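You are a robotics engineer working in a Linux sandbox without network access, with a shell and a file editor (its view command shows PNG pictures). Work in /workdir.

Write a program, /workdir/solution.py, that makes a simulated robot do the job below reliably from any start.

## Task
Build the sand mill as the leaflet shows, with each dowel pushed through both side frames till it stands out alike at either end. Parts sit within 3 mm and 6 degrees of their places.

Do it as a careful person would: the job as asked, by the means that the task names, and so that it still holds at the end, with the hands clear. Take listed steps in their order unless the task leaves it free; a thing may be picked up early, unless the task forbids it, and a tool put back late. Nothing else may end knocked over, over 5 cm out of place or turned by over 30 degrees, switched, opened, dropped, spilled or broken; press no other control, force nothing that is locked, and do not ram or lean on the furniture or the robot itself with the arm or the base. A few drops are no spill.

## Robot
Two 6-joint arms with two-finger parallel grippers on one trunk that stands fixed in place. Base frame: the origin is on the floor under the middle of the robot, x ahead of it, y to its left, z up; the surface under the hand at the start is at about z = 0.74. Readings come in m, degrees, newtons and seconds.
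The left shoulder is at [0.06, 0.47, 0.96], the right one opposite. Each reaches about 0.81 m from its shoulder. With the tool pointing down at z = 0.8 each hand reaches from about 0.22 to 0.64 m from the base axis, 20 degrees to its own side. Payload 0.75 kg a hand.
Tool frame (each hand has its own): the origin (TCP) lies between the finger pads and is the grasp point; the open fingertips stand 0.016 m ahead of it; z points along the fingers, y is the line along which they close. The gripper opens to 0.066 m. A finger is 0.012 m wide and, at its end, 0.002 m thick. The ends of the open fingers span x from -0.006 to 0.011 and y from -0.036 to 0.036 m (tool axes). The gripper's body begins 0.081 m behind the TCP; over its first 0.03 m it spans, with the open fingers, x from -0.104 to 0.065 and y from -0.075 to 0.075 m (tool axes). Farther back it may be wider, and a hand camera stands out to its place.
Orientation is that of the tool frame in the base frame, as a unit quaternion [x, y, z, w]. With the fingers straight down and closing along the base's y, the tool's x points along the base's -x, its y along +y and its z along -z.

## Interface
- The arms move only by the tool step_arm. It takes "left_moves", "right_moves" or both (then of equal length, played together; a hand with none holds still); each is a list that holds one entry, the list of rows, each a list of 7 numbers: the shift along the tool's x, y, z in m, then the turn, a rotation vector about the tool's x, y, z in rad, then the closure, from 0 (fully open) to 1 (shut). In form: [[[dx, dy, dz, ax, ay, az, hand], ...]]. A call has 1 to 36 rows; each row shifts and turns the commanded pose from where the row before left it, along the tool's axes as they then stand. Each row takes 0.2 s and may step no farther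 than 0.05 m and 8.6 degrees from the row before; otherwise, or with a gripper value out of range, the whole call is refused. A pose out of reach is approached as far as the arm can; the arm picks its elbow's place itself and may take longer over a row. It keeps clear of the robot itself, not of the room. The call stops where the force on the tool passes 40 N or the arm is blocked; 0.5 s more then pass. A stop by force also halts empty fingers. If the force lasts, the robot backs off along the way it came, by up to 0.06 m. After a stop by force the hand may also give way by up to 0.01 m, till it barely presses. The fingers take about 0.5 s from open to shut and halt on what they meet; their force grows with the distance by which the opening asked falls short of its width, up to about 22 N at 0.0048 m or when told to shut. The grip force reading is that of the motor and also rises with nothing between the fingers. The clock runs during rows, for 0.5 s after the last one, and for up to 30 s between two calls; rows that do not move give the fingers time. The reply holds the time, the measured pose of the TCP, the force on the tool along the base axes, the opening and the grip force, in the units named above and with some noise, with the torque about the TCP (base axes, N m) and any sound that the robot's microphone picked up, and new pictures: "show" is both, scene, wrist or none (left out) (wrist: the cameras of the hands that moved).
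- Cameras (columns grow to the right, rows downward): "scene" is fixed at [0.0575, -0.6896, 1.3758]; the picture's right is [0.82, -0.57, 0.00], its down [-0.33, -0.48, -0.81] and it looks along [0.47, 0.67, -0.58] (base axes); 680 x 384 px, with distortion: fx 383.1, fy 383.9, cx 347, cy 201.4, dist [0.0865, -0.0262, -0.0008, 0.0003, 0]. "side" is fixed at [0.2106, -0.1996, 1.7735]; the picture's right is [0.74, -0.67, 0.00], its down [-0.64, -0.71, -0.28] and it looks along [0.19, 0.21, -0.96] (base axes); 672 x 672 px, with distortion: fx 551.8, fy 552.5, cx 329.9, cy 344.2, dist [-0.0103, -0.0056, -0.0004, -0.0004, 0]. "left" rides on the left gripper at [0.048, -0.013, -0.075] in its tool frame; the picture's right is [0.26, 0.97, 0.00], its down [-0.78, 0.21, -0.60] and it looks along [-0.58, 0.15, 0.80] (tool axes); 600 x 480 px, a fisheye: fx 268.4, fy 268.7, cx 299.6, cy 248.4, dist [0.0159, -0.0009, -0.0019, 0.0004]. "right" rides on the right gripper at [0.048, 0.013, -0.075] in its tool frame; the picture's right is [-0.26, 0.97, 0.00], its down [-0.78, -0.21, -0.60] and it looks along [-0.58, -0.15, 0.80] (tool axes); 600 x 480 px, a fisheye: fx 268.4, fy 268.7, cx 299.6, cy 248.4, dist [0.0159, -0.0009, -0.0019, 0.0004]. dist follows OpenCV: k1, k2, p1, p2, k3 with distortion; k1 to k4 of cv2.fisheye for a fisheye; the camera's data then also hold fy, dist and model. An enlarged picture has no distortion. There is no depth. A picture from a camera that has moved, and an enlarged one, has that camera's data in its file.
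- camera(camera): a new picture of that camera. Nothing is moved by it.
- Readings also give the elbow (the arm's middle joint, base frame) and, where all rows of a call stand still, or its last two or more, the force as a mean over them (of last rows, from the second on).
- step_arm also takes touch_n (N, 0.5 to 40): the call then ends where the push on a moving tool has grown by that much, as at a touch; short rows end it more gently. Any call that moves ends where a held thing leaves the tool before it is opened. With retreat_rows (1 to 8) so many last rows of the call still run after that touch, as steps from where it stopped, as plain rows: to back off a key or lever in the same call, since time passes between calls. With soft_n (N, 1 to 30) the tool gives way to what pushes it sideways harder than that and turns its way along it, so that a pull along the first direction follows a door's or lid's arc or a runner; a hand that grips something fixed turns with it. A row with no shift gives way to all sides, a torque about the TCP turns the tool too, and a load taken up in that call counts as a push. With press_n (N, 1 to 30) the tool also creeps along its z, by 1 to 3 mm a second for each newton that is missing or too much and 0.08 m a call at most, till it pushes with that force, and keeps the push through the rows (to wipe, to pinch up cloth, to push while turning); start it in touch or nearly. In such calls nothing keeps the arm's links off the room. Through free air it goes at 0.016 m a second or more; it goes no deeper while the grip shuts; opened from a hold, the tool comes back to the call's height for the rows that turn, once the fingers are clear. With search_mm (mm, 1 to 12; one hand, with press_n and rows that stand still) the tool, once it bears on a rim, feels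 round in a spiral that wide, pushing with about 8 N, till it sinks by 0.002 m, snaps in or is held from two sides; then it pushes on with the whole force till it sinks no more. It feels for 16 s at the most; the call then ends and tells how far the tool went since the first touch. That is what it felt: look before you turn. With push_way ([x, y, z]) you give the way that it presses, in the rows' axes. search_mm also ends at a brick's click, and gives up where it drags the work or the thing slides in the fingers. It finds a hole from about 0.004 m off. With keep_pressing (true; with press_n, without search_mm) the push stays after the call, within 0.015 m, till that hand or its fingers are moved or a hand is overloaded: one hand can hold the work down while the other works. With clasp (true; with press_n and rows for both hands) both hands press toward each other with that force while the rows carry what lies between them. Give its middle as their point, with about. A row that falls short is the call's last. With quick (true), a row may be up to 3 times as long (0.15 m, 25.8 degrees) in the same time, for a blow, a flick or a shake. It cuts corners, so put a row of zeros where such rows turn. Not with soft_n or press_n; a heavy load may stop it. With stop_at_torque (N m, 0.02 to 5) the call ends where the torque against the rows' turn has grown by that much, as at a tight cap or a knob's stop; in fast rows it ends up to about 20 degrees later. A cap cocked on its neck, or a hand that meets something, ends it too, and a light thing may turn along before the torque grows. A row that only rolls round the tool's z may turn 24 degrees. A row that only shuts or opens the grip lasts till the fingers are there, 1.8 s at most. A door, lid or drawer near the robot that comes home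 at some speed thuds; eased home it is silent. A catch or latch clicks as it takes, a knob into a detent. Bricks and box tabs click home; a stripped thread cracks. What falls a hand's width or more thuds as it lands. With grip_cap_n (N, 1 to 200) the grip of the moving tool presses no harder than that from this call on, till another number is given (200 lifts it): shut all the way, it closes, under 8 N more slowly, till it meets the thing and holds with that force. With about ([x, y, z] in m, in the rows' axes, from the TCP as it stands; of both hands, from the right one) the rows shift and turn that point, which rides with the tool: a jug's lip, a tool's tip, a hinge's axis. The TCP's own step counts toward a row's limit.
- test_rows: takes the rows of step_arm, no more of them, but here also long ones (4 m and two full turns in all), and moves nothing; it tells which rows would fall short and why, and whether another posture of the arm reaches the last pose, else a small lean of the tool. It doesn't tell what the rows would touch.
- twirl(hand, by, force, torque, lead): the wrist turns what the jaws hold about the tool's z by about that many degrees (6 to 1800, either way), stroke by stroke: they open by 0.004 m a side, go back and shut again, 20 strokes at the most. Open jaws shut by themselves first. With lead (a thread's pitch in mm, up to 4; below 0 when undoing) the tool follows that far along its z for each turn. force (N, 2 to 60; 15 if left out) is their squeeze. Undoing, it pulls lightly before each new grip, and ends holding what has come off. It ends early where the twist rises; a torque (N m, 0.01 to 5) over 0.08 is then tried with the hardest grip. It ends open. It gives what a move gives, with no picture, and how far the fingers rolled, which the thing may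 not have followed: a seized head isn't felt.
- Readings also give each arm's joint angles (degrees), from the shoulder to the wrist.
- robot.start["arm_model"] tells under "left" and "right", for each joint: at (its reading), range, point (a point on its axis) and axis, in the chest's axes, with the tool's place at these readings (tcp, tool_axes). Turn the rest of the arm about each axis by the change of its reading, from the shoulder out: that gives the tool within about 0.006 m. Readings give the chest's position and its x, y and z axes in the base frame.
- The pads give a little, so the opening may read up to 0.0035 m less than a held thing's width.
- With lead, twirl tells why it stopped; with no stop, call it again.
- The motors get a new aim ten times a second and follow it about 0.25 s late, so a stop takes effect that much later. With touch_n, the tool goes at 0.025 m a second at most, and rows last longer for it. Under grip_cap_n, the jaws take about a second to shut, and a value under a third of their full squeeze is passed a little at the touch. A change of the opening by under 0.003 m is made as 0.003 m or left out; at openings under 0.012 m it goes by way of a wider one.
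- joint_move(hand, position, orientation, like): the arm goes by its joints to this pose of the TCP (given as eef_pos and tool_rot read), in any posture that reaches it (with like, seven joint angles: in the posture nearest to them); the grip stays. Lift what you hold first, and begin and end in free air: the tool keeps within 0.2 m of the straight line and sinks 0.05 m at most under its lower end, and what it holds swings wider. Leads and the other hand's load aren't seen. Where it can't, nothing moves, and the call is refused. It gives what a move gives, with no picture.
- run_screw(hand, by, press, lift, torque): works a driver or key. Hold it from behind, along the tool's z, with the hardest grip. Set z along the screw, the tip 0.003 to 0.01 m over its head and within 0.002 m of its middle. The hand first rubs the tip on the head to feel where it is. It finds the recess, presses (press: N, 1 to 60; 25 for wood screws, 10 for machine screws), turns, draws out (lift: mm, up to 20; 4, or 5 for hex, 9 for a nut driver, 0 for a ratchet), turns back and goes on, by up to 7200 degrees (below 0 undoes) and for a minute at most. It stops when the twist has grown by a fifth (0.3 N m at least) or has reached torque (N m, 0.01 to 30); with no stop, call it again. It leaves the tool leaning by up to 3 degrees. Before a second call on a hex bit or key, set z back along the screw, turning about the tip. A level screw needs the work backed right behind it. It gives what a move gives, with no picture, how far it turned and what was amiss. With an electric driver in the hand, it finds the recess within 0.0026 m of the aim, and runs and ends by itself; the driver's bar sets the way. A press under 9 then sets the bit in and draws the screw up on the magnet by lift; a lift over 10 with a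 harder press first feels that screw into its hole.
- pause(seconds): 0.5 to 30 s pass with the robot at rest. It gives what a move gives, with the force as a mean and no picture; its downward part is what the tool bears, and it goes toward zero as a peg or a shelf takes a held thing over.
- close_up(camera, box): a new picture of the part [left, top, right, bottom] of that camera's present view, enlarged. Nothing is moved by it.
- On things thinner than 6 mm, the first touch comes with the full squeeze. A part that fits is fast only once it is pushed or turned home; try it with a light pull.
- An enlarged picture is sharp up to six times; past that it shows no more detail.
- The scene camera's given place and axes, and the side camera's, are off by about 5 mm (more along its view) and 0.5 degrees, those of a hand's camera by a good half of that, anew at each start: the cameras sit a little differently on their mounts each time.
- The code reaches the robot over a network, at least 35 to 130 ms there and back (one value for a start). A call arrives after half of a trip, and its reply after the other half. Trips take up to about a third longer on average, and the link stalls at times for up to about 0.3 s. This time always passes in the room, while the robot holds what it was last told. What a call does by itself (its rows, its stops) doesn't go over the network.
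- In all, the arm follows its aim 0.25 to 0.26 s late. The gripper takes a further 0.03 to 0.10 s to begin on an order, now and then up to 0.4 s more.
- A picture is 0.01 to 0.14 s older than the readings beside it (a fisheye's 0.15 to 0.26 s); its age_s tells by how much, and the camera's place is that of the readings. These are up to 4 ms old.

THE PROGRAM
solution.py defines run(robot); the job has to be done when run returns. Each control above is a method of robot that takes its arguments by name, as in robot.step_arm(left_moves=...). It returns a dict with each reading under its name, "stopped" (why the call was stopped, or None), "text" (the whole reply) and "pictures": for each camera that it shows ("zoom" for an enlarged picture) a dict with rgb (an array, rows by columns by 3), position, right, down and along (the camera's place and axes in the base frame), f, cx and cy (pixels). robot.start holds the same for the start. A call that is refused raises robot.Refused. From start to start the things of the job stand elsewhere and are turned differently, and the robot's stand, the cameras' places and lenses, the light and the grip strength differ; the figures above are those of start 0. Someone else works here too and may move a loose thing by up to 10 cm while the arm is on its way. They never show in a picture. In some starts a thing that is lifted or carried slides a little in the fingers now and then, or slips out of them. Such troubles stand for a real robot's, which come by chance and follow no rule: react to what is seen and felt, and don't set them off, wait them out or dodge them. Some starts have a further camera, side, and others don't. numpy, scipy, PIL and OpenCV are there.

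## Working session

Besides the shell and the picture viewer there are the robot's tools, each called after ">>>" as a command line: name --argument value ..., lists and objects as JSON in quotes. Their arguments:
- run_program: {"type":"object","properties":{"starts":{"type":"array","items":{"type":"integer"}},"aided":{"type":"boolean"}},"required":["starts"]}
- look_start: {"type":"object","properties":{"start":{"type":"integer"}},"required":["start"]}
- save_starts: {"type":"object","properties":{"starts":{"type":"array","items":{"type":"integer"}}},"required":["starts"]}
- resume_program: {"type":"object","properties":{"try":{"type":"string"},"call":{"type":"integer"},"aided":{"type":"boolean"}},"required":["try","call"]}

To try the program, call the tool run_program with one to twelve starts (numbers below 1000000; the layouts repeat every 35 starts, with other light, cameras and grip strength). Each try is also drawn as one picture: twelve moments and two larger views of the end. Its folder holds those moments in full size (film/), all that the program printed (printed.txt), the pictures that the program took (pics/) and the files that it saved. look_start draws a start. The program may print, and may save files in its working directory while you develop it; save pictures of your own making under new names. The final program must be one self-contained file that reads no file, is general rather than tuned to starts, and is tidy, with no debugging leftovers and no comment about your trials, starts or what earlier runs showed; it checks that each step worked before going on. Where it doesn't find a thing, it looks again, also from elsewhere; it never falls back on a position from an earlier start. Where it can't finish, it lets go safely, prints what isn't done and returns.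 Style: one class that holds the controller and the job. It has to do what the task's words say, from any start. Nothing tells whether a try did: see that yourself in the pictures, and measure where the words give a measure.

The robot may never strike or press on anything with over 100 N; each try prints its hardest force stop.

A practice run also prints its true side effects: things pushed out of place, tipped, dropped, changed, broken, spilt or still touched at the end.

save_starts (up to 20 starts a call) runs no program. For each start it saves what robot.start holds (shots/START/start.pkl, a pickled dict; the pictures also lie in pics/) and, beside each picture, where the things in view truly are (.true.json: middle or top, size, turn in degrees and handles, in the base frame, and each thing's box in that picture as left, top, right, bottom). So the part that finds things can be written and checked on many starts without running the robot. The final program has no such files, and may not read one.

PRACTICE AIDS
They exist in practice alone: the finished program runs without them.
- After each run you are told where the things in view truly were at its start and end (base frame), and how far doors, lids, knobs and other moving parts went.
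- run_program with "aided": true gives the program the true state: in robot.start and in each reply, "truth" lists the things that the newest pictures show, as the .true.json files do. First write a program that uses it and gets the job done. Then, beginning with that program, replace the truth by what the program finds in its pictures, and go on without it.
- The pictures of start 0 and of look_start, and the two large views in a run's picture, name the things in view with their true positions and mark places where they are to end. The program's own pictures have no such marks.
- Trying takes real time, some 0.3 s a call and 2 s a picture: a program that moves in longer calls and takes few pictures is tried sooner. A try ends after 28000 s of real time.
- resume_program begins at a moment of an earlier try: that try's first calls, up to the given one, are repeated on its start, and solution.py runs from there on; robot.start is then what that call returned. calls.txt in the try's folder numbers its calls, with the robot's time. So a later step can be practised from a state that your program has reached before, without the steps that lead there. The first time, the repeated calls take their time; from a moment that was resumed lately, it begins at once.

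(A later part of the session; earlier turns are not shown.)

```bash
cd /workdir; mkdir -p tmp; cat > tools_overview.py <<'EOF'
import json,glob,pickle,numpy as np
from PIL import Image,ImageDraw
for s in range(35):
    d=pickle.load(open(f'shots/{s}/start.pkl','rb'))
    things={}
    seen=[]
    for f in glob.glob(f'shots/{s}/pics/*.true.json'):
        for t in json.load(open(f))['things']:
            key=(t['name'],tuple(t['centre']))
            if key not in things: things[key]=t
    print(s,list(d['pictures']),'L',d['left_eef_pos'],'R',d['right_eef_pos'], 'chest',d['chest position'],'scene',d['pictures']['scene']['position'],d['pictures']['scene']['rgb'].shape,d['pictures']['scene']['f'], (d['pictures']['side']['position'],d['pictures']['side']['rgb'].shape) if 'side' in d['pictures'] else '')
    for k in sorted(things):
        t=things[k]
        print('    ',t['name'],t['centre'],t['size'],t['yaw'],t['tilt'])
EOF
python3 tools_overview.py > tmp/overview.txt; grep -v '^    ' tmp/overview.txt; head -70 tmp/overview.txt | tail -52
```

```text
0 ['scene', 'right', 'left', 'side'] L [0.3734, 0.1869, 0.9914] R [0.2633, -0.1183, 1.0682] chest [-0.0, -0.0001, 0.96] scene [ 0.0575 -0.6896  1.3758] (384, 680, 3) 383.1 (array([ 0.2106, -0.1996,  1.7735]), (672, 672, 3))
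1 ['scene', 'right', 'left', 'side'] L [0.3459, 0.2345, 1.0643] R [0.3334, -0.1137, 0.9856] chest [0.0, 0.0001, 0.96] scene [ 1.1469 -0.0668  1.476 ] (384, 680, 3) 462.9 (array([0.0487, 0.3944, 2.1015]), (672, 672, 3))
2 ['scene', 'right', 'left', 'side'] L [0.365, 0.4042, 1.086] R [0.3516, 0.0058, 0.9539] chest [0.0002, -0.0, 0.9599] scene [0.046  0.9073 1.4396] (384, 680, 3) 457.5 (array([0.1903, 0.062 , 1.8643]), (672, 672, 3))
3 ['scene', 'right', 'left', 'side'] L [0.3213, 0.146, 1.0364] R [0.3148, -0.1594, 1.0599] chest [-0.0001, -0.0, 0.9598] scene [-0.5555  0.858   2.1265] (384, 680, 3) 524.6 (array([0.118 , 0.1267, 1.8618]), (672, 672, 3))
4 ['scene', 'right', 'left', 'side'] L [0.3416, 0.0864, 1.031] R [0.3681, -0.1961, 1.0008] chest [0.0002, 0.0001, 0.9601] scene [ 0.0795 -1.0432  1.6452] (384, 680, 3) 524.6 (array([ 0.6845, -0.0437,  2.1866]), (672, 672, 3))
5 ['scene', 'right', 'left', 'side'] L [0.4158, 0.3057, 0.9805] R [0.2858, -0.0342, 1.0381] chest [-0.0, -0.0, 0.9599] scene [ 0.3024 -0.5438  1.4754] (384, 680, 3) 401.2 (array([0.1743, 0.3115, 1.7878]), (672, 672, 3))
6 ['scene', 'right', 'left', 'side'] L [0.2667, 0.1123, 1.0626] R [0.3315, -0.1198, 0.9932] chest [-0.0001, -0.0, 0.96] scene [0.3236 0.8196 1.3901] (384, 680, 3) 520.4 (array([-0.0353, -0.0572,  2.1329]), (672, 672, 3))
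7 ['scene', 'right', 'left', 'side'] L [0.3545, 0.2209, 1.0375] R [0.283, -0.0581, 1.0602] chest [0.0001, 0.0001, 0.9598] scene [ 0.0234 -1.0082  1.5503] (384, 680, 3) 524.6 (array([0.1173, 0.2569, 2.1377]), (672, 672, 3))
8 ['scene', 'right', 'left', 'side'] L [0.3203, 0.1484, 1.0544] R [0.3924, -0.1399, 0.9561] chest [-0.0001, -0.0002, 0.96] scene [-0.0731 -0.7154  1.8425] (384, 680, 3) 524.6 (array([ 0.5765, -0.1476,  2.1775]), (672, 672, 3))
9 ['scene', 'right', 'left', 'side'] L [0.3203, 0.1489, 1.0433] R [0.314, -0.1617, 1.0596] chest [0.0001, 0.0001, 0.9599] scene [ 0.1083 -0.7675  1.3997] (384, 680, 3) 423.4 (array([ 0.2031, -0.2931,  1.7744]), (672, 672, 3))
10 ['scene', 'right', 'left', 'side'] L [0.288, 0.0155, 1.0494] R [0.3601, -0.3558, 1.0584] chest [-0.0002, -0.0, 0.96] scene [1.1213 0.1041 1.4267] (384, 680, 3) 524.6 (array([ 0.2406, -0.0134,  1.8526]), (672, 672, 3))
11 ['scene', 'right', 'left', 'side'] L [0.3669, 0.199, 1.032] R [0.2799, -0.0683, 1.0698] chest [-0.0001, 0.0002, 0.96] scene [ 0.3054 -0.801   1.9152] (384, 680, 3) 459.0 (array([ 0.4355, -0.0966,  1.8912]), (672, 672, 3))
12 ['scene', 'right', 'left', 'side'] L [0.2964, 0.3438, 1.0531] R [0.2856, -0.0378, 1.07] chest [0.0, 0.0, 0.9601] scene [0.6939 0.703  1.5316] (384, 680, 3) 402.8 (array([ 0.1131, -0.0183,  1.815 ]), (672, 672, 3))
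13 ['scene', 'right', 'left', 'side'] L [0.4429, 0.3947, 1.001] R [0.344, -0.0729, 0.9831] chest [-0.0, -0.0001, 0.9598] scene [ 0.1617 -0.6714  1.9306] (384, 680, 3) 481.3 (array([0.147 , 0.1013, 1.8129]), (672, 672, 3))
14 ['scene', 'right', 'left', 'side'] L [0.3599, 0.2121, 1.0568] R [0.3334, -0.1132, 0.9875] chest [0.0002, 0.0001, 0.96] scene [0.054  0.8204 1.3982] (384, 680, 3) 463.9 (array([0.199 , 0.1908, 1.853 ]), (672, 672, 3))
15 ['scene', 'right', 'left', 'side'] L [0.3586, 0.2143, 1.0035] R [0.3242, -0.1391, 1.0438] chest [0.0, -0.0, 0.96] scene [-0.5741  0.6355  2.2275] (384, 680, 3) 524.6 (array([ 0.1604, -0.0165,  2.2268]), (672, 672, 3))
16 ['scene', 'right', 'left', 'side'] L [0.3142, 0.1624, 1.0771] R [0.2724, -0.0946, 1.0574] chest [0.0002, 0.0, 0.9601] scene [0.1952 0.7382 1.5496] (384, 680, 3) 374.0 (array([0.4602, 0.0325, 1.8753]), (672, 672, 3))
17 ['scene', 'right', 'left', 'side'] L [0.3788, 0.1736, 0.9976] R [0.2786, -0.0733, 1.0479] chest [0.0, 0.0, 0.96] scene [ 0.3638 -0.5575  1.6182] (384, 680, 3) 321.0 (array([0.8043, 0.266 , 2.1046]), (672, 672, 3))
18 ['scene', 'right', 'left', 'side'] L [0.3627, 0.2072, 1.0393] R [0.2757, -0.0845, 1.0506] chest [-0.0001, 0.0001, 0.9599] scene [ 0.0817 -0.7202  1.3888] (384, 680, 3) 364.2 (array([ 0.4067, -0.167 ,  1.813 ]), (672, 672, 3))
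19 ['scene', 'right', 'left', 'side'] L [0.3196, 0.1507, 1.0664] R [0.3165, -0.1564, 1.0781] chest [0.0001, 0.0001, 0.9599] scene [-0.4582  0.5995  2.2912] (384, 680, 3) 524.6 (array([ 0.0203, -0.057 ,  2.1908]), (672, 672, 3))
20 ['scene', 'right', 'left', 'side'] L [0.2842, 0.05, 1.0633] R [0.4551, -0.3528, 0.9967] chest [0.0, -0.0, 0.96] scene [1.1621 0.0895 1.4412] (384, 680, 3) 524.6 (array([ 0.187 , -0.1877,  1.8677]), (672, 672, 3))
21 ['scene', 'right', 'left', 'side'] L [0.339, 0.0996, 1.0325] R [0.3326, -0.117, 1.0301] chest [0.0, 0.0, 0.9599] scene [ 0.1668 -0.7696  1.4462] (384, 680, 3) 372.2 (array([ 0.5845, -0.1005,  1.8206]), (672, 672, 3))
22 ['scene', 'right', 'left', 'side'] L [0.3096, 0.1701, 1.0754] R [0.3305, -0.1208, 1.0185] chest [-0.0001, 0.0, 0.9602] scene [0.1775 0.7521 1.5279] (384, 680, 3) 389.9 (array([-0.1046,  0.124 ,  2.1503]), (672, 672, 3))
23 ['scene', 'right', 'left', 'side'] L [0.3455, 0.0681, 0.9955] R [0.3491, -0.2284, 1.0489] chest [0.0001, 0.0, 0.9602] scene [0.2397 0.7384 1.4151] (384, 680, 3) 443.9 (array([0.2679, 0.2054, 1.8191]), (672, 672, 3))
24 ['scene', 'right', 'left', 'side'] L [0.3585, 0.2943, 0.9993] R [0.2842, -0.05, 1.0725] chest [-0.0, 0.0, 0.96] scene [ 1.0099 -0.0469  1.6001] (384, 680, 3) 449.4 (array([ 0.1481, -0.1831,  1.789 ]), (672, 672, 3))
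25 ['scene', 'right', 'left', 'side'] L [0.4007, 0.2378, 1.0287] R [0.2827, -0.0562, 1.0799] chest [0.0001, -0.0002, 0.9601] scene [ 0.3329 -0.728   1.486 ] (384, 680, 3) 457.1 (array([-0.0147,  0.1835,  2.1787]), (672, 672, 3))
26 ['scene', 'right', 'left', 'side'] L [0.33, 0.1246, 0.9967] R [0.2611, -0.1236, 1.0767] chest [0.0001, 0.0, 0.96] scene [ 0.285  -0.7089  1.5144] (384, 680, 3) 456.6 (array([0.1386, 0.0632, 1.8408]), (672, 672, 3))
27 ['scene', 'right', 'left', 'side'] L [0.3006, 0.1869, 1.0814] R [0.3249, -0.1372, 0.9964] chest [-0.0001, -0.0001, 0.9599] scene [0.8595 0.221  1.6577] (384, 680, 3) 393.9 (array([-0.0219, -0.0805,  2.1277]), (672, 672, 3))
28 ['scene', 'right', 'left', 'side'] L [0.4219, 0.2658, 0.9882] R [0.2809, -0.0657, 1.0796] chest [-0.0, -0.0001, 0.9599] scene [ 1.0045 -0.292   1.4986] (384, 680, 3) 448.6 (array([ 0.2116, -0.104 ,  1.8329]), (672, 672, 3))
29 ['scene', 'right', 'left', 'side'] L [0.3379, 0.3441, 0.9896] R [0.3508, -0.0265, 0.9547] chest [-0.0001, -0.0001, 0.96] scene [ 1.0635 -0.0485  1.5637] (384, 680, 3) 472.4 (array([0.3218, 0.0042, 1.8336]), (672, 672, 3))
30 ['scene', 'right', 'left', 'side'] L [0.4224, 0.367, 1.0864] R [0.3483, -0.0508, 0.9992] chest [-0.0001, 0.0002, 0.9601] scene [0.0542 0.9514 1.4223] (384, 680, 3) 465.4 (array([0.5505, 0.1466, 2.2975]), (672, 672, 3))
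31 ['scene', 'right', 'left', 'side'] L [0.3293, 0.2571, 1.0787] R [0.2854, -0.0422, 1.0753] chest [-0.0001, 0.0001, 0.96] scene [0.1989 1.0095 1.8151] (384, 680, 3) 524.6 (array([-0.1332,  0.1142,  2.0884]), (672, 672, 3))
32 ['scene', 'right', 'left', 'side'] L [0.3239, 0.1396, 1.0481] R [0.3253, -0.1364, 1.0327] chest [-0.0001, -0.0002, 0.96] scene [ 1.0281 -0.0744  1.6083] (384, 680, 3) 452.2 (array([ 0.1572, -0.0176,  1.84  ]), (672, 672, 3))
33 ['scene', 'right', 'left', 'side'] L [0.3182, 0.1528, 1.0405] R [0.2678, -0.1056, 1.0663] chest [0.0001, 0.0, 0.9599] scene [ 0.2152 -0.4827  1.6585] (384, 680, 3) 373.0 (array([0.2696, 0.103 , 1.8499]), (672, 672, 3))
34 ['scene', 'right', 'left', 'side'] L [0.344, 0.4649, 1.0084] R [0.2881, 0.0042, 1.0373] chest [0.0001, 0.0, 0.9601] scene [-0.6088 -0.7487  1.9057] (384, 680, 3) 524.6 (array([0.5615, 0.1336, 2.1598]), (672, 672, 3))
     catch tray [0.323, 0.088, 0.753] [0.108, 0.038, 0.027] -179.0 0
     deck rest [0.605, -0.207, 0.746] [0.12, 0.05, 0.012] -86.0 0
     dowel [0.324, -0.254, 0.755] [0.01, 0.096, 0.01] -95.0 8
     dowel [0.328, -0.211, 0.755] [0.01, 0.096, 0.01] -95.0 8
     dowel [0.332, -0.167, 0.755] [0.01, 0.096, 0.01] -95.0 8
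     dowel [0.336, -0.123, 0.755] [0.01, 0.096, 0.01] -95.0 8
     dowel rest [0.33, -0.188, 0.748] [0.18, 0.062, 0.016] -95.0 0
     mill base [0.551, 0.055, 0.749] [0.204, 0.112, 0.018] 22.0 0
     paddle wheel [0.383, -0.029, 0.768] [0.056, 0.04, 0.056] 46.0 0
     paddle wheel [0.472, -0.129, 0.768] [0.056, 0.04, 0.056] 159.0 0
     sand hopper [0.356, 0.23, 0.762] [0.054, 0.054, 0.044] -140.0 0
     sand sieve [0.38, 0.38, 0.75] [0.054, 0.054, 0.021] 150.0 0
     side frame [0.526, 0.272, 0.836] [0.18, 0.006, 0.178] -95.0 0
     side frame [0.58, 0.267, 0.836] [0.18, 0.006, 0.178] -95.0 0
     top deck [0.605, -0.207, 0.755] [0.188, 0.072, 0.006] -86.0 0
     wheel cradle [0.455, -0.27, 0.745] [0.16, 0.06, 0.01] -90.0 0
2 ['scene', 'right', 'left', 'side'] L [0.365, 0.4042, 1.086] R [0.3516, 0.0058, 0.9539] chest [0.0002, -0.0, 0.9599] scene [0.046  0.9073 1.4396] (384, 680, 3) 457.5 (array([0.1903, 0.062 , 1.8643]), (672, 672, 3))
     catch tray [0.302, 0.288, 0.753] [0.108, 0.038, 0.027] 2.0 0
     deck rest [0.5, -0.154, 0.746] [0.12, 0.05, 0.012] -113.0 0
     dowel [0.234, -0.123, 0.755] [0.01, 0.096, 0.01] -93.0 8
     dowel [0.237, -0.079, 0.755] [0.01, 0.096, 0.01] -93.0 8
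     dowel [0.24, -0.035, 0.755] [0.01, 0.096, 0.01] -93.0 8
     dowel [0.242, 0.008, 0.755] [0.01, 0.096, 0.01] -93.0 8
     dowel rest [0.238, -0.057, 0.748] [0.18, 0.062, 0.016] -93.0 0
     mill base [0.367, 0.104, 0.749] [0.204, 0.112, 0.018] -92.0 0
     paddle wheel [0.368, -0.14, 0.772] [0.056, 0.04, 0.056] 0.0 0
     paddle wheel [0.49, 0.203, 0.768] [0.056, 0.04, 0.056] 33.0 0
     sand hopper [0.248, 0.506, 0.762] [0.054, 0.054, 0.044] -139.0 0
     sand sieve [0.234, 0.107, 0.75] [0.054, 0.054, 0.021] 37.0 0
     side frame [0.409, 0.461, 0.836] [0.18, 0.006, 0.178] -60.0 0
     side frame [0.456, 0.487, 0.836] [0.18, 0.006, 0.178] -60.0 0
     top deck [0.5, -0.154, 0.755] [0.188, 0.072, 0.006] -113.0 0
     wheel cradle [0.343, -0.115, 0.745] [0.16, 0.06, 0.01] -95.0 0
3 ['scene', 'right', 'left', 'side'] L [0.3213, 0.146, 1.0364] R [0.3148, -0.1594, 1.0599] chest [-0.0001, -0.0, 0.9598] scene [-0.5555  0.858   2.1265] (384, 680, 3) 524.6 (array([0.118 , 0.1267, 1.8618]), (672, 672, 3))
     catch tray [0.322, 0.147, 0.753] [0.108, 0.038, 0.027] 10.0 0
     dowel [0.269, -0.219, 0.755] [0.01, 0.096, 0.01] -75.0 8
     dowel [0.28, -0.261, 0.755] [0.01, 0.096, 0.01] -75.0 8
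     dowel [0.292, -0.304, 0.755] [0.01, 0.096, 0.01] -75.0 8
     dowel [0.303, -0.346, 0.755] [0.01, 0.096, 0.01] -75.0 8
     dowel rest [0.286, -0.282, 0.748] [0.18, 0.062, 0.016] -75.0 0
     frame rack [0.589, 0.26, 0.749] [0.196, 0.096, 0.018] -89.0 0
     mill base [0.363, -0.075, 0.749] [0.204, 0.112, 0.018] -1.0 0
     paddle wheel [0.442, 0.037, 0.768] [0.056, 0.04, 0.056] -67.0 0
     paddle wheel [0.568, -0.096, 0.768] [0.056, 0.04, 0.056] 69.0 0
     sand hopper [0.364, 0.425, 0.762] [0.054, 0.054, 0.044] -180.0 0
     sand sieve [0.441, 0.375, 0.75] [0.054, 0.054, 0.021] -111.0 0
     side frame [0.562, 0.259, 0.836] [0.18, 0.006, 0.178] -89.0 0
     side frame [0.616, 0.26, 0.836] [0.18, 0.006, 0.178] -89.0 0
     top deck [0.524, -0.309, 0.755] [0.188, 0.072, 0.006] -69.0 0
     wheel cradle [0.405, -0.27, 0.745] [0.16, 0.06, 0.01] -90.0 0
4 ['scene', 'right', 'left', 'side'] L [0.3416, 0.0864, 1.031] R [0.3681, -0.1961, 1.0008] chest [0.0002, 0.0001, 0.9601] scene [ 0.0795 -1.0432  1.6452] (384, 680, 3) 524.6 (array([ 0.6845, -0.0437,  2.1866]), (672, 672, 3))
     catch tray [0.385, -0.025, 0.753] [0.108, 0.038, 0.027] -162.0 0
```

```bash
cd /workdir; python3 -c "
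from PIL import Image,ImageDraw
for g in range(3):
    W=Image.new('RGB',(1800,1400))
    for i in range(12):
        s=g*12+i
        if s>34: break
        im=Image.open(f'shots/{s}/pics/000_scene.png').convert('RGB'); im.thumbnail((600,350))
        ImageDraw.Draw(im).text((5,5),str(s),fill=(255,255,0))
        W.paste(im,((i%3)*600,(i//3)*350))
    W.save(f'tmp/scenes{g}.png')
"
```

```text
(no output)
```

View /workdir/tmp/scenes0.png

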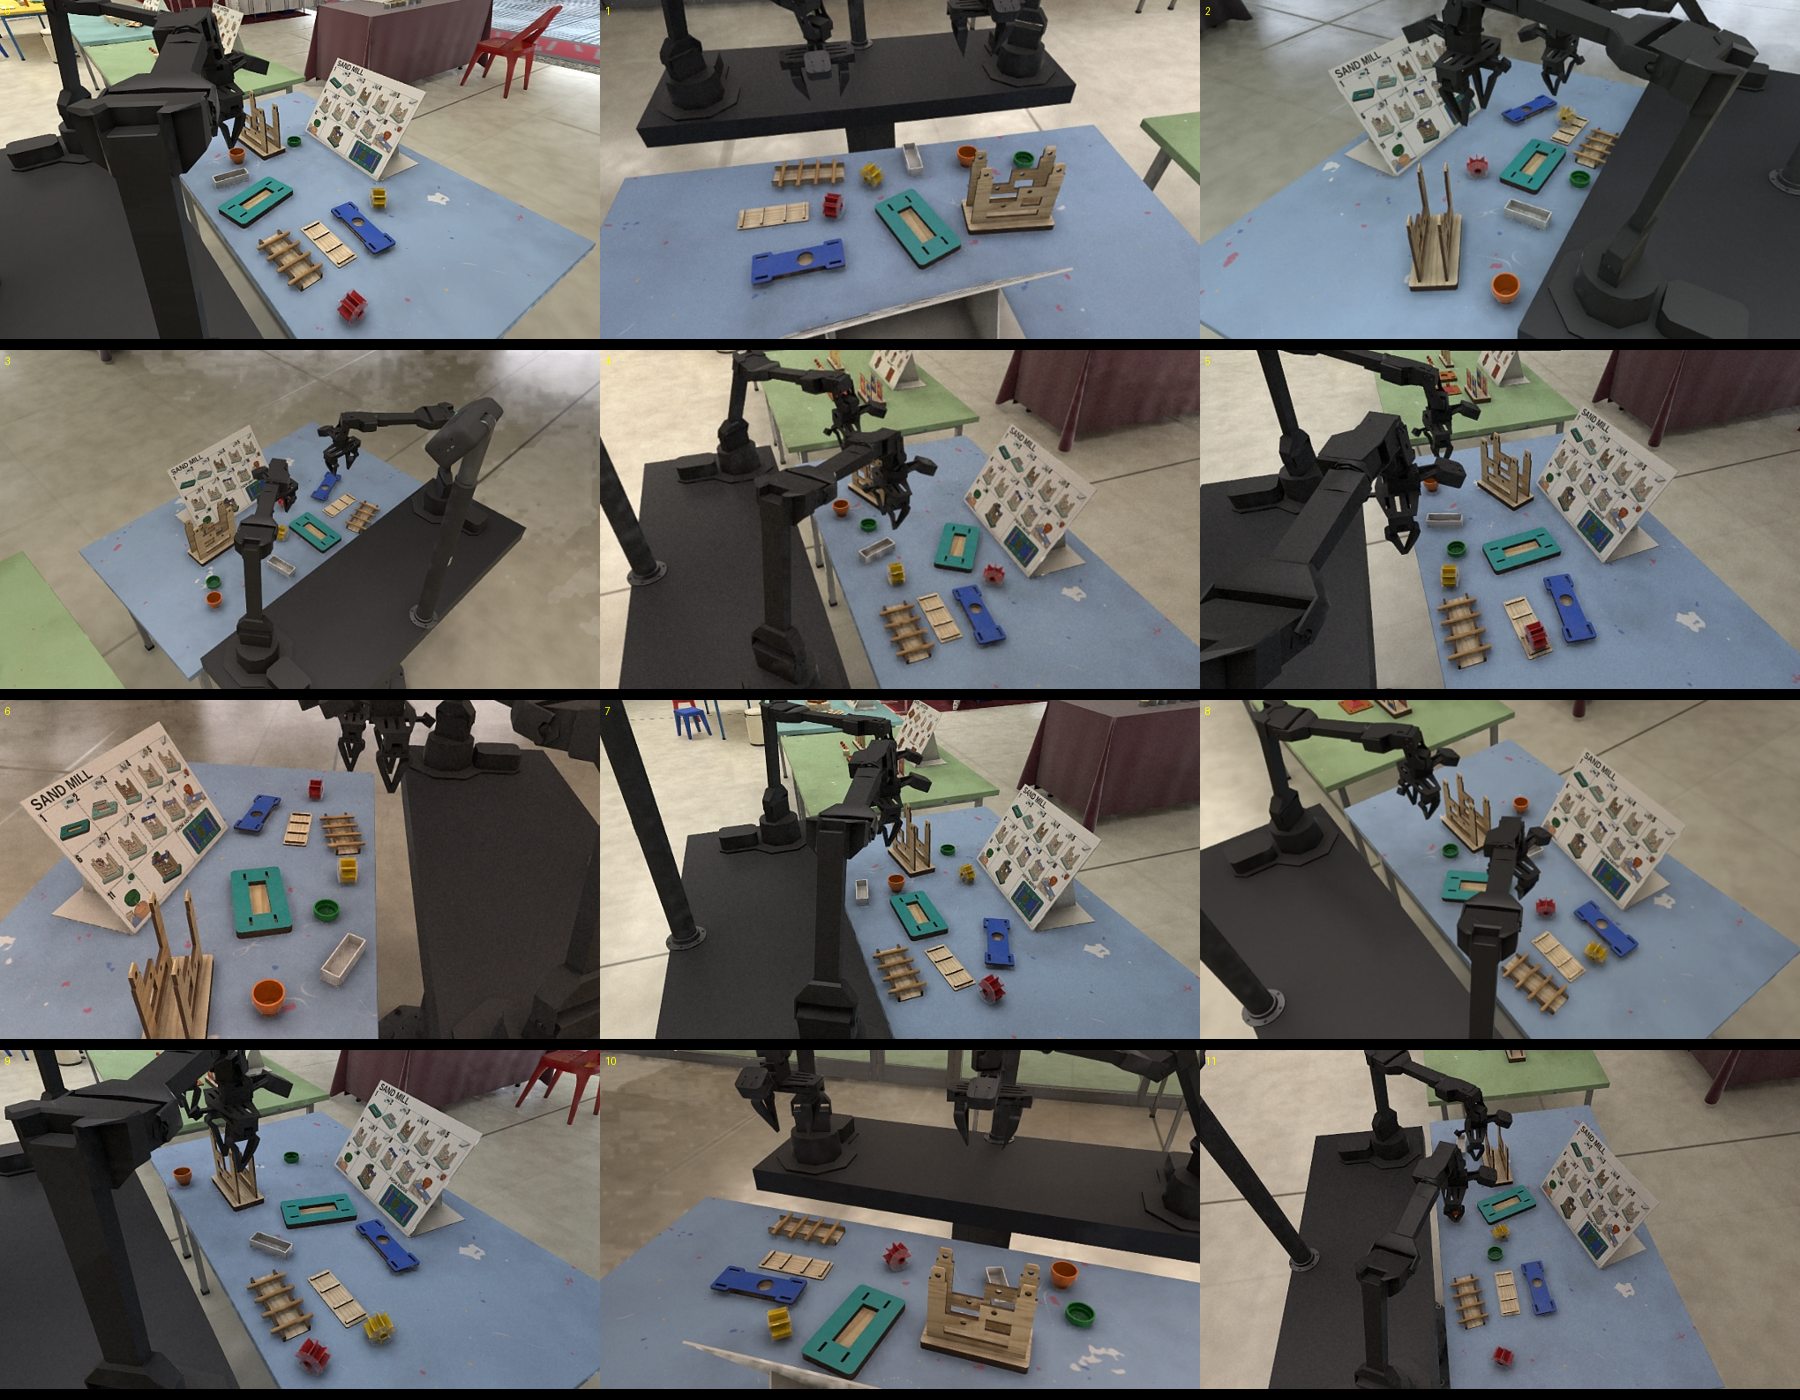

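```bash
cd /workdir; cat > tools_layout.py <<'EOF'
import json,glob,pickle,numpy as np,cv2
def things(s):
    th={}
    for f in glob.glob(f'shots/{s}/pics/*.true.json'):
        for t in json.load(open(f))['things']:
            th.setdefault((t['name'],tuple(t['centre'])),t)
    return list(th.values())
if __name__=='__main__':
    col={'mill base':(130,130,0),'catch tray':(120,120,120),'side frame':(0,80,160),'paddle wheel':(0,0,255),'dowel':(0,140,220),'top deck':(255,0,0),'sand hopper':(0,120,255),'sand sieve':(0,160,0)}
    W=np.full((5*250,7*270,3),255,np.uint8)
    names=set()
    for s in range(35):
        ox,oy=(s%7)*270,(s//7)*250
        def P(x,y): return (int(ox+135-y*230),int(oy+235-x*260))
        cv2.rectangle(W,(ox,oy),(ox+269,oy+249),(0,0,0),1)
        cv2.putText(W,str(s),(ox+5,oy+15),0,0.5,(0,0,0))
        for y in(.47,-.47): cv2.circle(W,P(.06,y),4,(0,0,0),-1)
        for t in things(s):
            names.add((t['name'],tuple(t['size'])))
            a=np.radians(t['yaw']);R=np.array([[np.cos(a),-np.sin(a)],[np.sin(a),np.cos(a)]])
            pts=[np.array(t['centre'][:2])+R@np.array([i*t['size'][0]/2,j*t['size'][1]/2]) for i,j in((1,1),(1,-1),(-1,-1),(-1,1))]
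            cv2.polylines(W,[np.array([P(*p) for p in pts])],True,col.get(t['name'],(170,170,200)),2 if t['name']=='mill base' else 1,cv2.LINE_AA)
    cv2.imwrite('tmp/layouts.png',W)
    print(names)
    for s in range(35):
        print(s,[(t['centre'],t['yaw']) for t in things(s) if t['name']=='mill base'],[(t['centre'],t['yaw'],t['tilt']) for t in things(s) if t['name']=='paddle wheel'],[(t['centre'],t['yaw']) for t in things(s) if t['name']=='side frame'])
EOF
python3 tools_layout.py
```

```text
{('mill base', (0.204, 0.112, 0.018)), ('dowel', (0.01, 0.096, 0.01)), ('deck rest', (0.12, 0.05, 0.012)), ('wheel cradle', (0.16, 0.06, 0.01)), ('catch tray', (0.108, 0.038, 0.027)), ('top deck', (0.188, 0.072, 0.006)), ('dowel rest', (0.18, 0.062, 0.016)), ('sand sieve', (0.054, 0.054, 0.021)), ('sand hopper', (0.054, 0.054, 0.044)), ('paddle wheel', (0.056, 0.04, 0.056)), ('frame rack', (0.196, 0.096, 0.018)), ('side frame', (0.18, 0.006, 0.178))}
0 [([0.388, 0.029, 0.749], 15.0)] [([0.666, -0.186, 0.768], 56.0, 0), ([0.37, -0.406, 0.768], 6.0, 0)] [([0.589, 0.322, 0.836], -87.0), ([0.535, 0.319, 0.836], -87.0)]
1 [([0.551, 0.055, 0.749], 22.0)] [([0.383, -0.029, 0.768], 46.0, 0), ([0.472, -0.129, 0.768], 159.0, 0)] [([0.58, 0.267, 0.836], -95.0), ([0.526, 0.272, 0.836], -95.0)]
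2 [([0.367, 0.104, 0.749], -92.0)] [([0.368, -0.14, 0.772], 0.0, 0), ([0.49, 0.203, 0.768], 33.0, 0)] [([0.456, 0.487, 0.836], -60.0), ([0.409, 0.461, 0.836], -60.0)]
3 [([0.363, -0.075, 0.749], -1.0)] [([0.442, 0.037, 0.768], -67.0, 0), ([0.568, -0.096, 0.768], 69.0, 0)] [([0.616, 0.26, 0.836], -89.0), ([0.562, 0.259, 0.836], -89.0)]
4 [([0.623, -0.089, 0.749], 55.0)] [([0.399, -0.153, 0.768], 85.0, 0), ([0.651, -0.254, 0.768], 141.0, 0)] [([0.503, 0.294, 0.836], -69.0), ([0.452, 0.275, 0.836], -69.0)]
5 [([0.588, 0.122, 0.749], 4.0)] [([0.37, 0.077, 0.768], 71.0, 0), ([0.512, -0.158, 0.772], -88.0, 0)] [([0.663, 0.421, 0.836], -68.0), ([0.613, 0.401, 0.836], -68.0)]
6 [([0.5, 0.088, 0.749], 107.0)] [([0.317, -0.018, 0.768], -79.0, 0), ([0.426, -0.404, 0.768], -94.0, 0)] [([0.607, 0.371, 0.836], -78.0), ([0.554, 0.36, 0.836], -78.0)]
7 [([0.391, 0.02, 0.749], -89.0)] [([0.609, 0.155, 0.768], -78.0, 0), ([0.447, -0.332, 0.769], 107.0, 93)] [([0.503, 0.336, 0.836], -84.0), ([0.449, 0.33, 0.836], -84.0)]
8 [([0.416, 0.056, 0.749], 137.0)] [([0.528, -0.335, 0.768], -73.0, 0), ([0.521, -0.138, 0.768], -39.0, 0)] [([0.567, 0.285, 0.836], -90.0), ([0.513, 0.285, 0.836], -90.0)]
9 [([0.587, -0.033, 0.749], -18.0)] [([0.469, -0.445, 0.768], -15.0, 0), ([0.324, -0.431, 0.768], 119.0, 0)] [([0.457, 0.19, 0.836], -91.0), ([0.403, 0.19, 0.836], -91.0)]
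10 [([0.548, -0.166, 0.749], 169.0)] [([0.595, -0.301, 0.768], -143.0, 0), ([0.338, -0.15, 0.768], -41.0, 0)] [([0.534, 0.06, 0.836], -91.0), ([0.48, 0.061, 0.836], -91.0)]
11 [([0.464, 0.197, 0.749], -162.0)] [([0.421, 0.054, 0.768], 13.0, 0), ([0.358, -0.385, 0.768], -30.0, 0)] [([0.484, 0.403, 0.836], -88.0), ([0.43, 0.4, 0.836], -88.0)]
12 [([0.542, 0.176, 0.749], 157.0)] [([0.359, -0.305, 0.768], -98.0, 0), ([0.543, 0.015, 0.768], 161.0, 0)] [([0.562, 0.394, 0.836], -104.0), ([0.509, 0.407, 0.836], -104.0)]
13 [([0.55, 0.104, 0.749], -64.0)] [([0.349, -0.323, 0.768], 47.0, 0), ([0.476, -0.216, 0.772], -90.0, 0)] [([0.541, 0.398, 0.836], -90.0), ([0.487, 0.398, 0.836], -90.0)]
14 [([0.512, 0.097, 0.749], -119.0)] [([0.655, 0.071, 0.768], 99.0, 0), ([0.439, -0.088, 0.768], -175.0, 0)] [([0.632, 0.335, 0.836], -104.0), ([0.579, 0.349, 0.836], -104.0)]
15 [([0.307, 0.101, 0.749], 101.0)] [([0.316, -0.383, 0.768], -86.0, 0), ([0.422, -0.075, 0.768], -120.0, 0)] [([0.553, 0.335, 0.836], -65.0), ([0.504, 0.312, 0.836], -65.0)]
16 [([0.549, 0.029, 0.749], 125.0)] [([0.367, 0.079, 0.768], 55.0, 0), ([0.408, -0.407, 0.768], 122.0, 0)] [([0.479, 0.297, 0.836], -71.0), ([0.428, 0.28, 0.836], -71.0)]
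17 [([0.459, 0.018, 0.749], 84.0)] [([0.574, 0.01, 0.768], 107.0, 0), ([0.351, -0.375, 0.768], 31.0, 0)] [([0.626, 0.356, 0.836], -88.0), ([0.572, 0.354, 0.836], -88.0)]
18 [([0.546, -0.009, 0.749], -84.0)] [([0.296, -0.412, 0.768], -122.0, 0), ([0.632, -0.222, 0.768], 107.0, 0)] [([0.515, 0.318, 0.836], -88.0), ([0.461, 0.316, 0.836], -88.0)]
19 [([0.376, -0.041, 0.749], -129.0)] [([0.398, -0.397, 0.768], 14.0, 0), ([0.586, -0.111, 0.768], -5.0, 0)] [([0.527, 0.292, 0.836], -95.0), ([0.473, 0.297, 0.836], -95.0)]
20 [([0.479, -0.076, 0.749], -12.0)] [([0.265, -0.163, 0.768], 66.0, 0), ([0.397, -0.208, 0.768], -55.0, 0)] [([0.524, 0.225, 0.836], -90.0), ([0.47, 0.225, 0.836], -90.0)]
21 [([0.398, 0.152, 0.749], 84.0)] [([0.417, -0.461, 0.768], 22.0, 0), ([0.483, -0.069, 0.768], 114.0, 0)] [([0.586, 0.254, 0.836], -85.0), ([0.532, 0.249, 0.836], -85.0)]
22 [([0.506, -0.006, 0.749], -157.0)] [([0.633, -0.182, 0.768], 167.0, 0), ([0.411, -0.128, 0.769], 85.0, 41)] [([0.555, 0.293, 0.836], -117.0), ([0.507, 0.318, 0.836], -117.0)]
23 [([0.469, -0.035, 0.749], -96.0)] [([0.608, -0.04, 0.768], -21.0, 0), ([0.585, -0.154, 0.768], 14.0, 0)] [([0.495, 0.238, 0.836], -86.0), ([0.441, 0.234, 0.836], -86.0)]
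24 [([0.424, 0.116, 0.749], 80.0)] [([0.453, -0.335, 0.768], -94.0, 0), ([0.445, -0.063, 0.768], 146.0, 0)] [([0.66, 0.351, 0.836], -80.0), ([0.607, 0.342, 0.836], -80.0)]
25 [([0.384, 0.073, 0.749], -91.0)] [([0.536, 0.035, 0.768], -172.0, 0), ([0.263, -0.037, 0.768], -41.0, 0)] [([0.552, 0.352, 0.836], -114.0), ([0.502, 0.374, 0.836], -114.0)]
26 [([0.457, 0.046, 0.749], 99.0)] [([0.3, -0.049, 0.768], 137.0, 0), ([0.45, -0.139, 0.768], -83.0, 0)] [([0.428, 0.337, 0.836], -85.0), ([0.374, 0.332, 0.836], -85.0)]
27 [([0.388, 0.041, 0.749], -34.0)] [([0.568, -0.051, 0.768], -156.0, 0), ([0.411, -0.369, 0.768], 149.0, 0)] [([0.426, 0.378, 0.836], -91.0), ([0.372, 0.378, 0.836], -91.0)]
28 [([0.486, 0.05, 0.749], -83.0)] [([0.384, -0.142, 0.768], -3.0, 0), ([0.29, -0.114, 0.768], -25.0, 0)] [([0.545, 0.275, 0.836], -121.0), ([0.498, 0.303, 0.836], -121.0)]
29 [([0.545, 0.153, 0.749], 42.0)] [([0.586, -0.009, 0.769], 16.0, 143), ([0.47, -0.291, 0.768], -116.0, 0)] [([0.622, 0.388, 0.836], -112.0), ([0.572, 0.408, 0.836], -112.0)]
30 [([0.483, 0.105, 0.749], 87.0)] [([0.591, -0.237, 0.768], -1.0, 0), ([0.529, -0.064, 0.768], -75.0, 0)] [([0.616, 0.377, 0.836], -106.0), ([0.564, 0.393, 0.836], -106.0)]
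31 [([0.491, 0.161, 0.749], -143.0)] [([0.602, -0.017, 0.768], 177.0, 0), ([0.488, -0.265, 0.768], 5.0, 0)] [([0.59, 0.427, 0.836], -105.0), ([0.537, 0.44, 0.836], -105.0)]
32 [([0.409, -0.062, 0.749], -18.0)] [([0.296, 0.106, 0.768], 1.0, 0), ([0.35, -0.426, 0.768], -95.0, 0)] [([0.508, 0.253, 0.836], -95.0), ([0.454, 0.258, 0.836], -95.0)]
33 [([0.541, 0.109, 0.749], 3.0)] [([0.44, -0.257, 0.772], 174.0, 0), ([0.539, -0.061, 0.768], -73.0, 0)] [([0.624, 0.32, 0.836], -89.0), ([0.57, 0.319, 0.836], -89.0)]
34 [([0.419, 0.143, 0.749], -85.0)] [([0.256, -0.245, 0.768], -54.0, 0), ([0.424, -0.008, 0.768], 178.0, 0)] [([0.569, 0.386, 0.836], -104.0), ([0.517, 0.4, 0.836], -104.0)]
```

View /workdir/tmp/layouts.png

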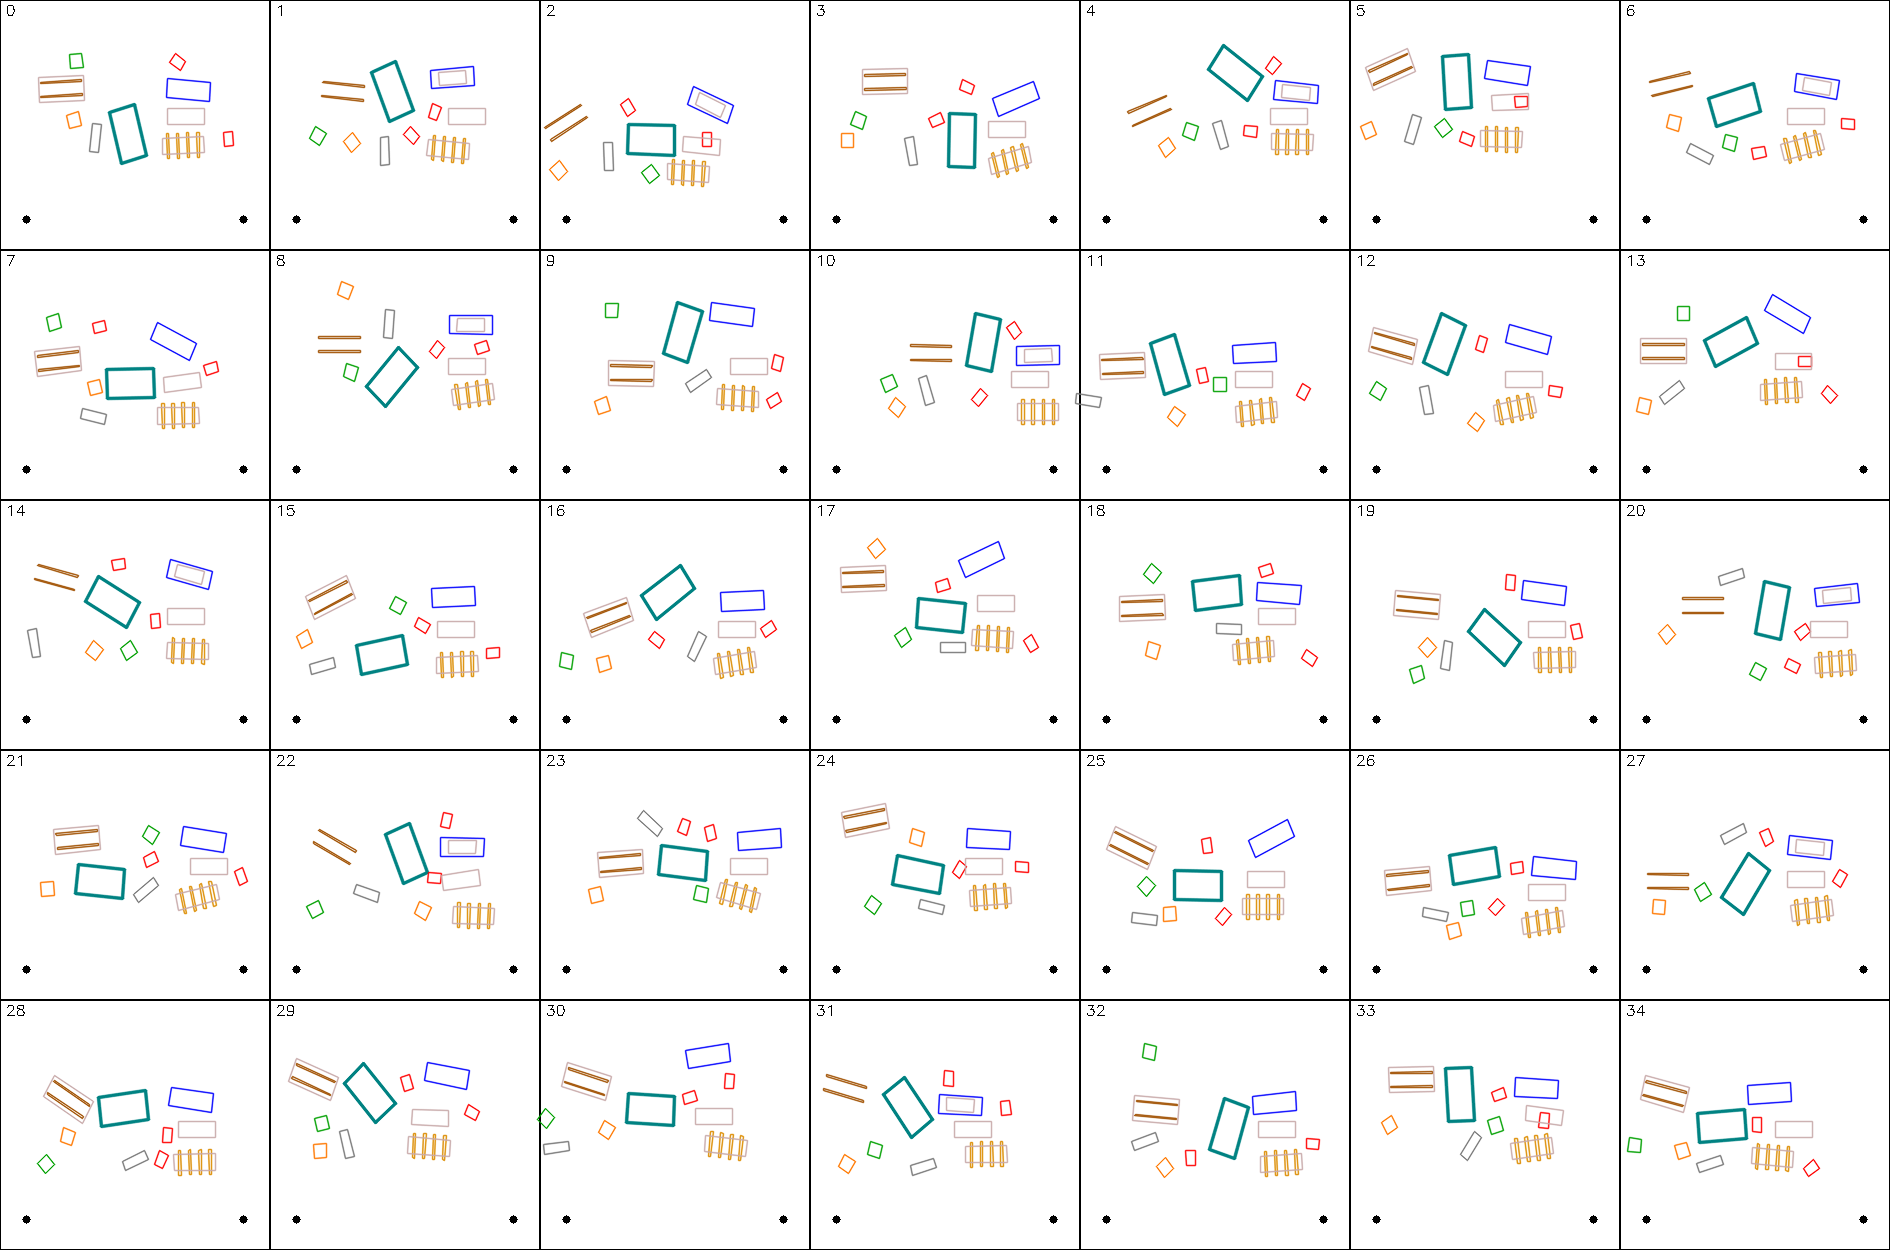

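```bash
cd /workdir; cat > tmp/rect.py <<'EOF'
import json,numpy as np,cv2
d='runs/003_start0/pics/'
def K(j): return np.array([[j['f'],0,j['cx']],[0,j['f'],j['cy']],[0,0,1]])
j2=json.load(open(d+'002_zoom.json'))
src=np.float32([[211,26],[622,386],[362,660],[45,347]])
Wd,Hd=2000,1500
H=cv2.getPerspectiveTransform(src,np.float32([[0,0],[Wd,0],[Wd,Hd],[0,Hd]]))
out=cv2.warpPerspective(cv2.imread(d+'002_zoom.png'),H,(Wd,Hd),flags=cv2.INTER_CUBIC)
for n in ('003','004','005','006'):
    j=json.load(open(d+n+'_zoom.json'))
    Hn=H@K(j2)@np.linalg.inv(K(j))
    im=cv2.imread(d+n+'_zoom.png')
    w=cv2.warpPerspective(im,Hn,(Wd,Hd),flags=cv2.INTER_CUBIC)
    m=cv2.warpPerspective(np.ones(im.shape[:2],np.uint8),Hn,(Wd,Hd))
    m=cv2.erode(m,np.ones((9,9)))
    out[m>0]=w[m>0]
out=np.clip(out.astype(float)*1.45,0,255).astype(np.uint8)
cv2.imwrite('tmp/leaflet.png',out)
EOF
python3 tmp/rect.py
```

```text
(no output)
```

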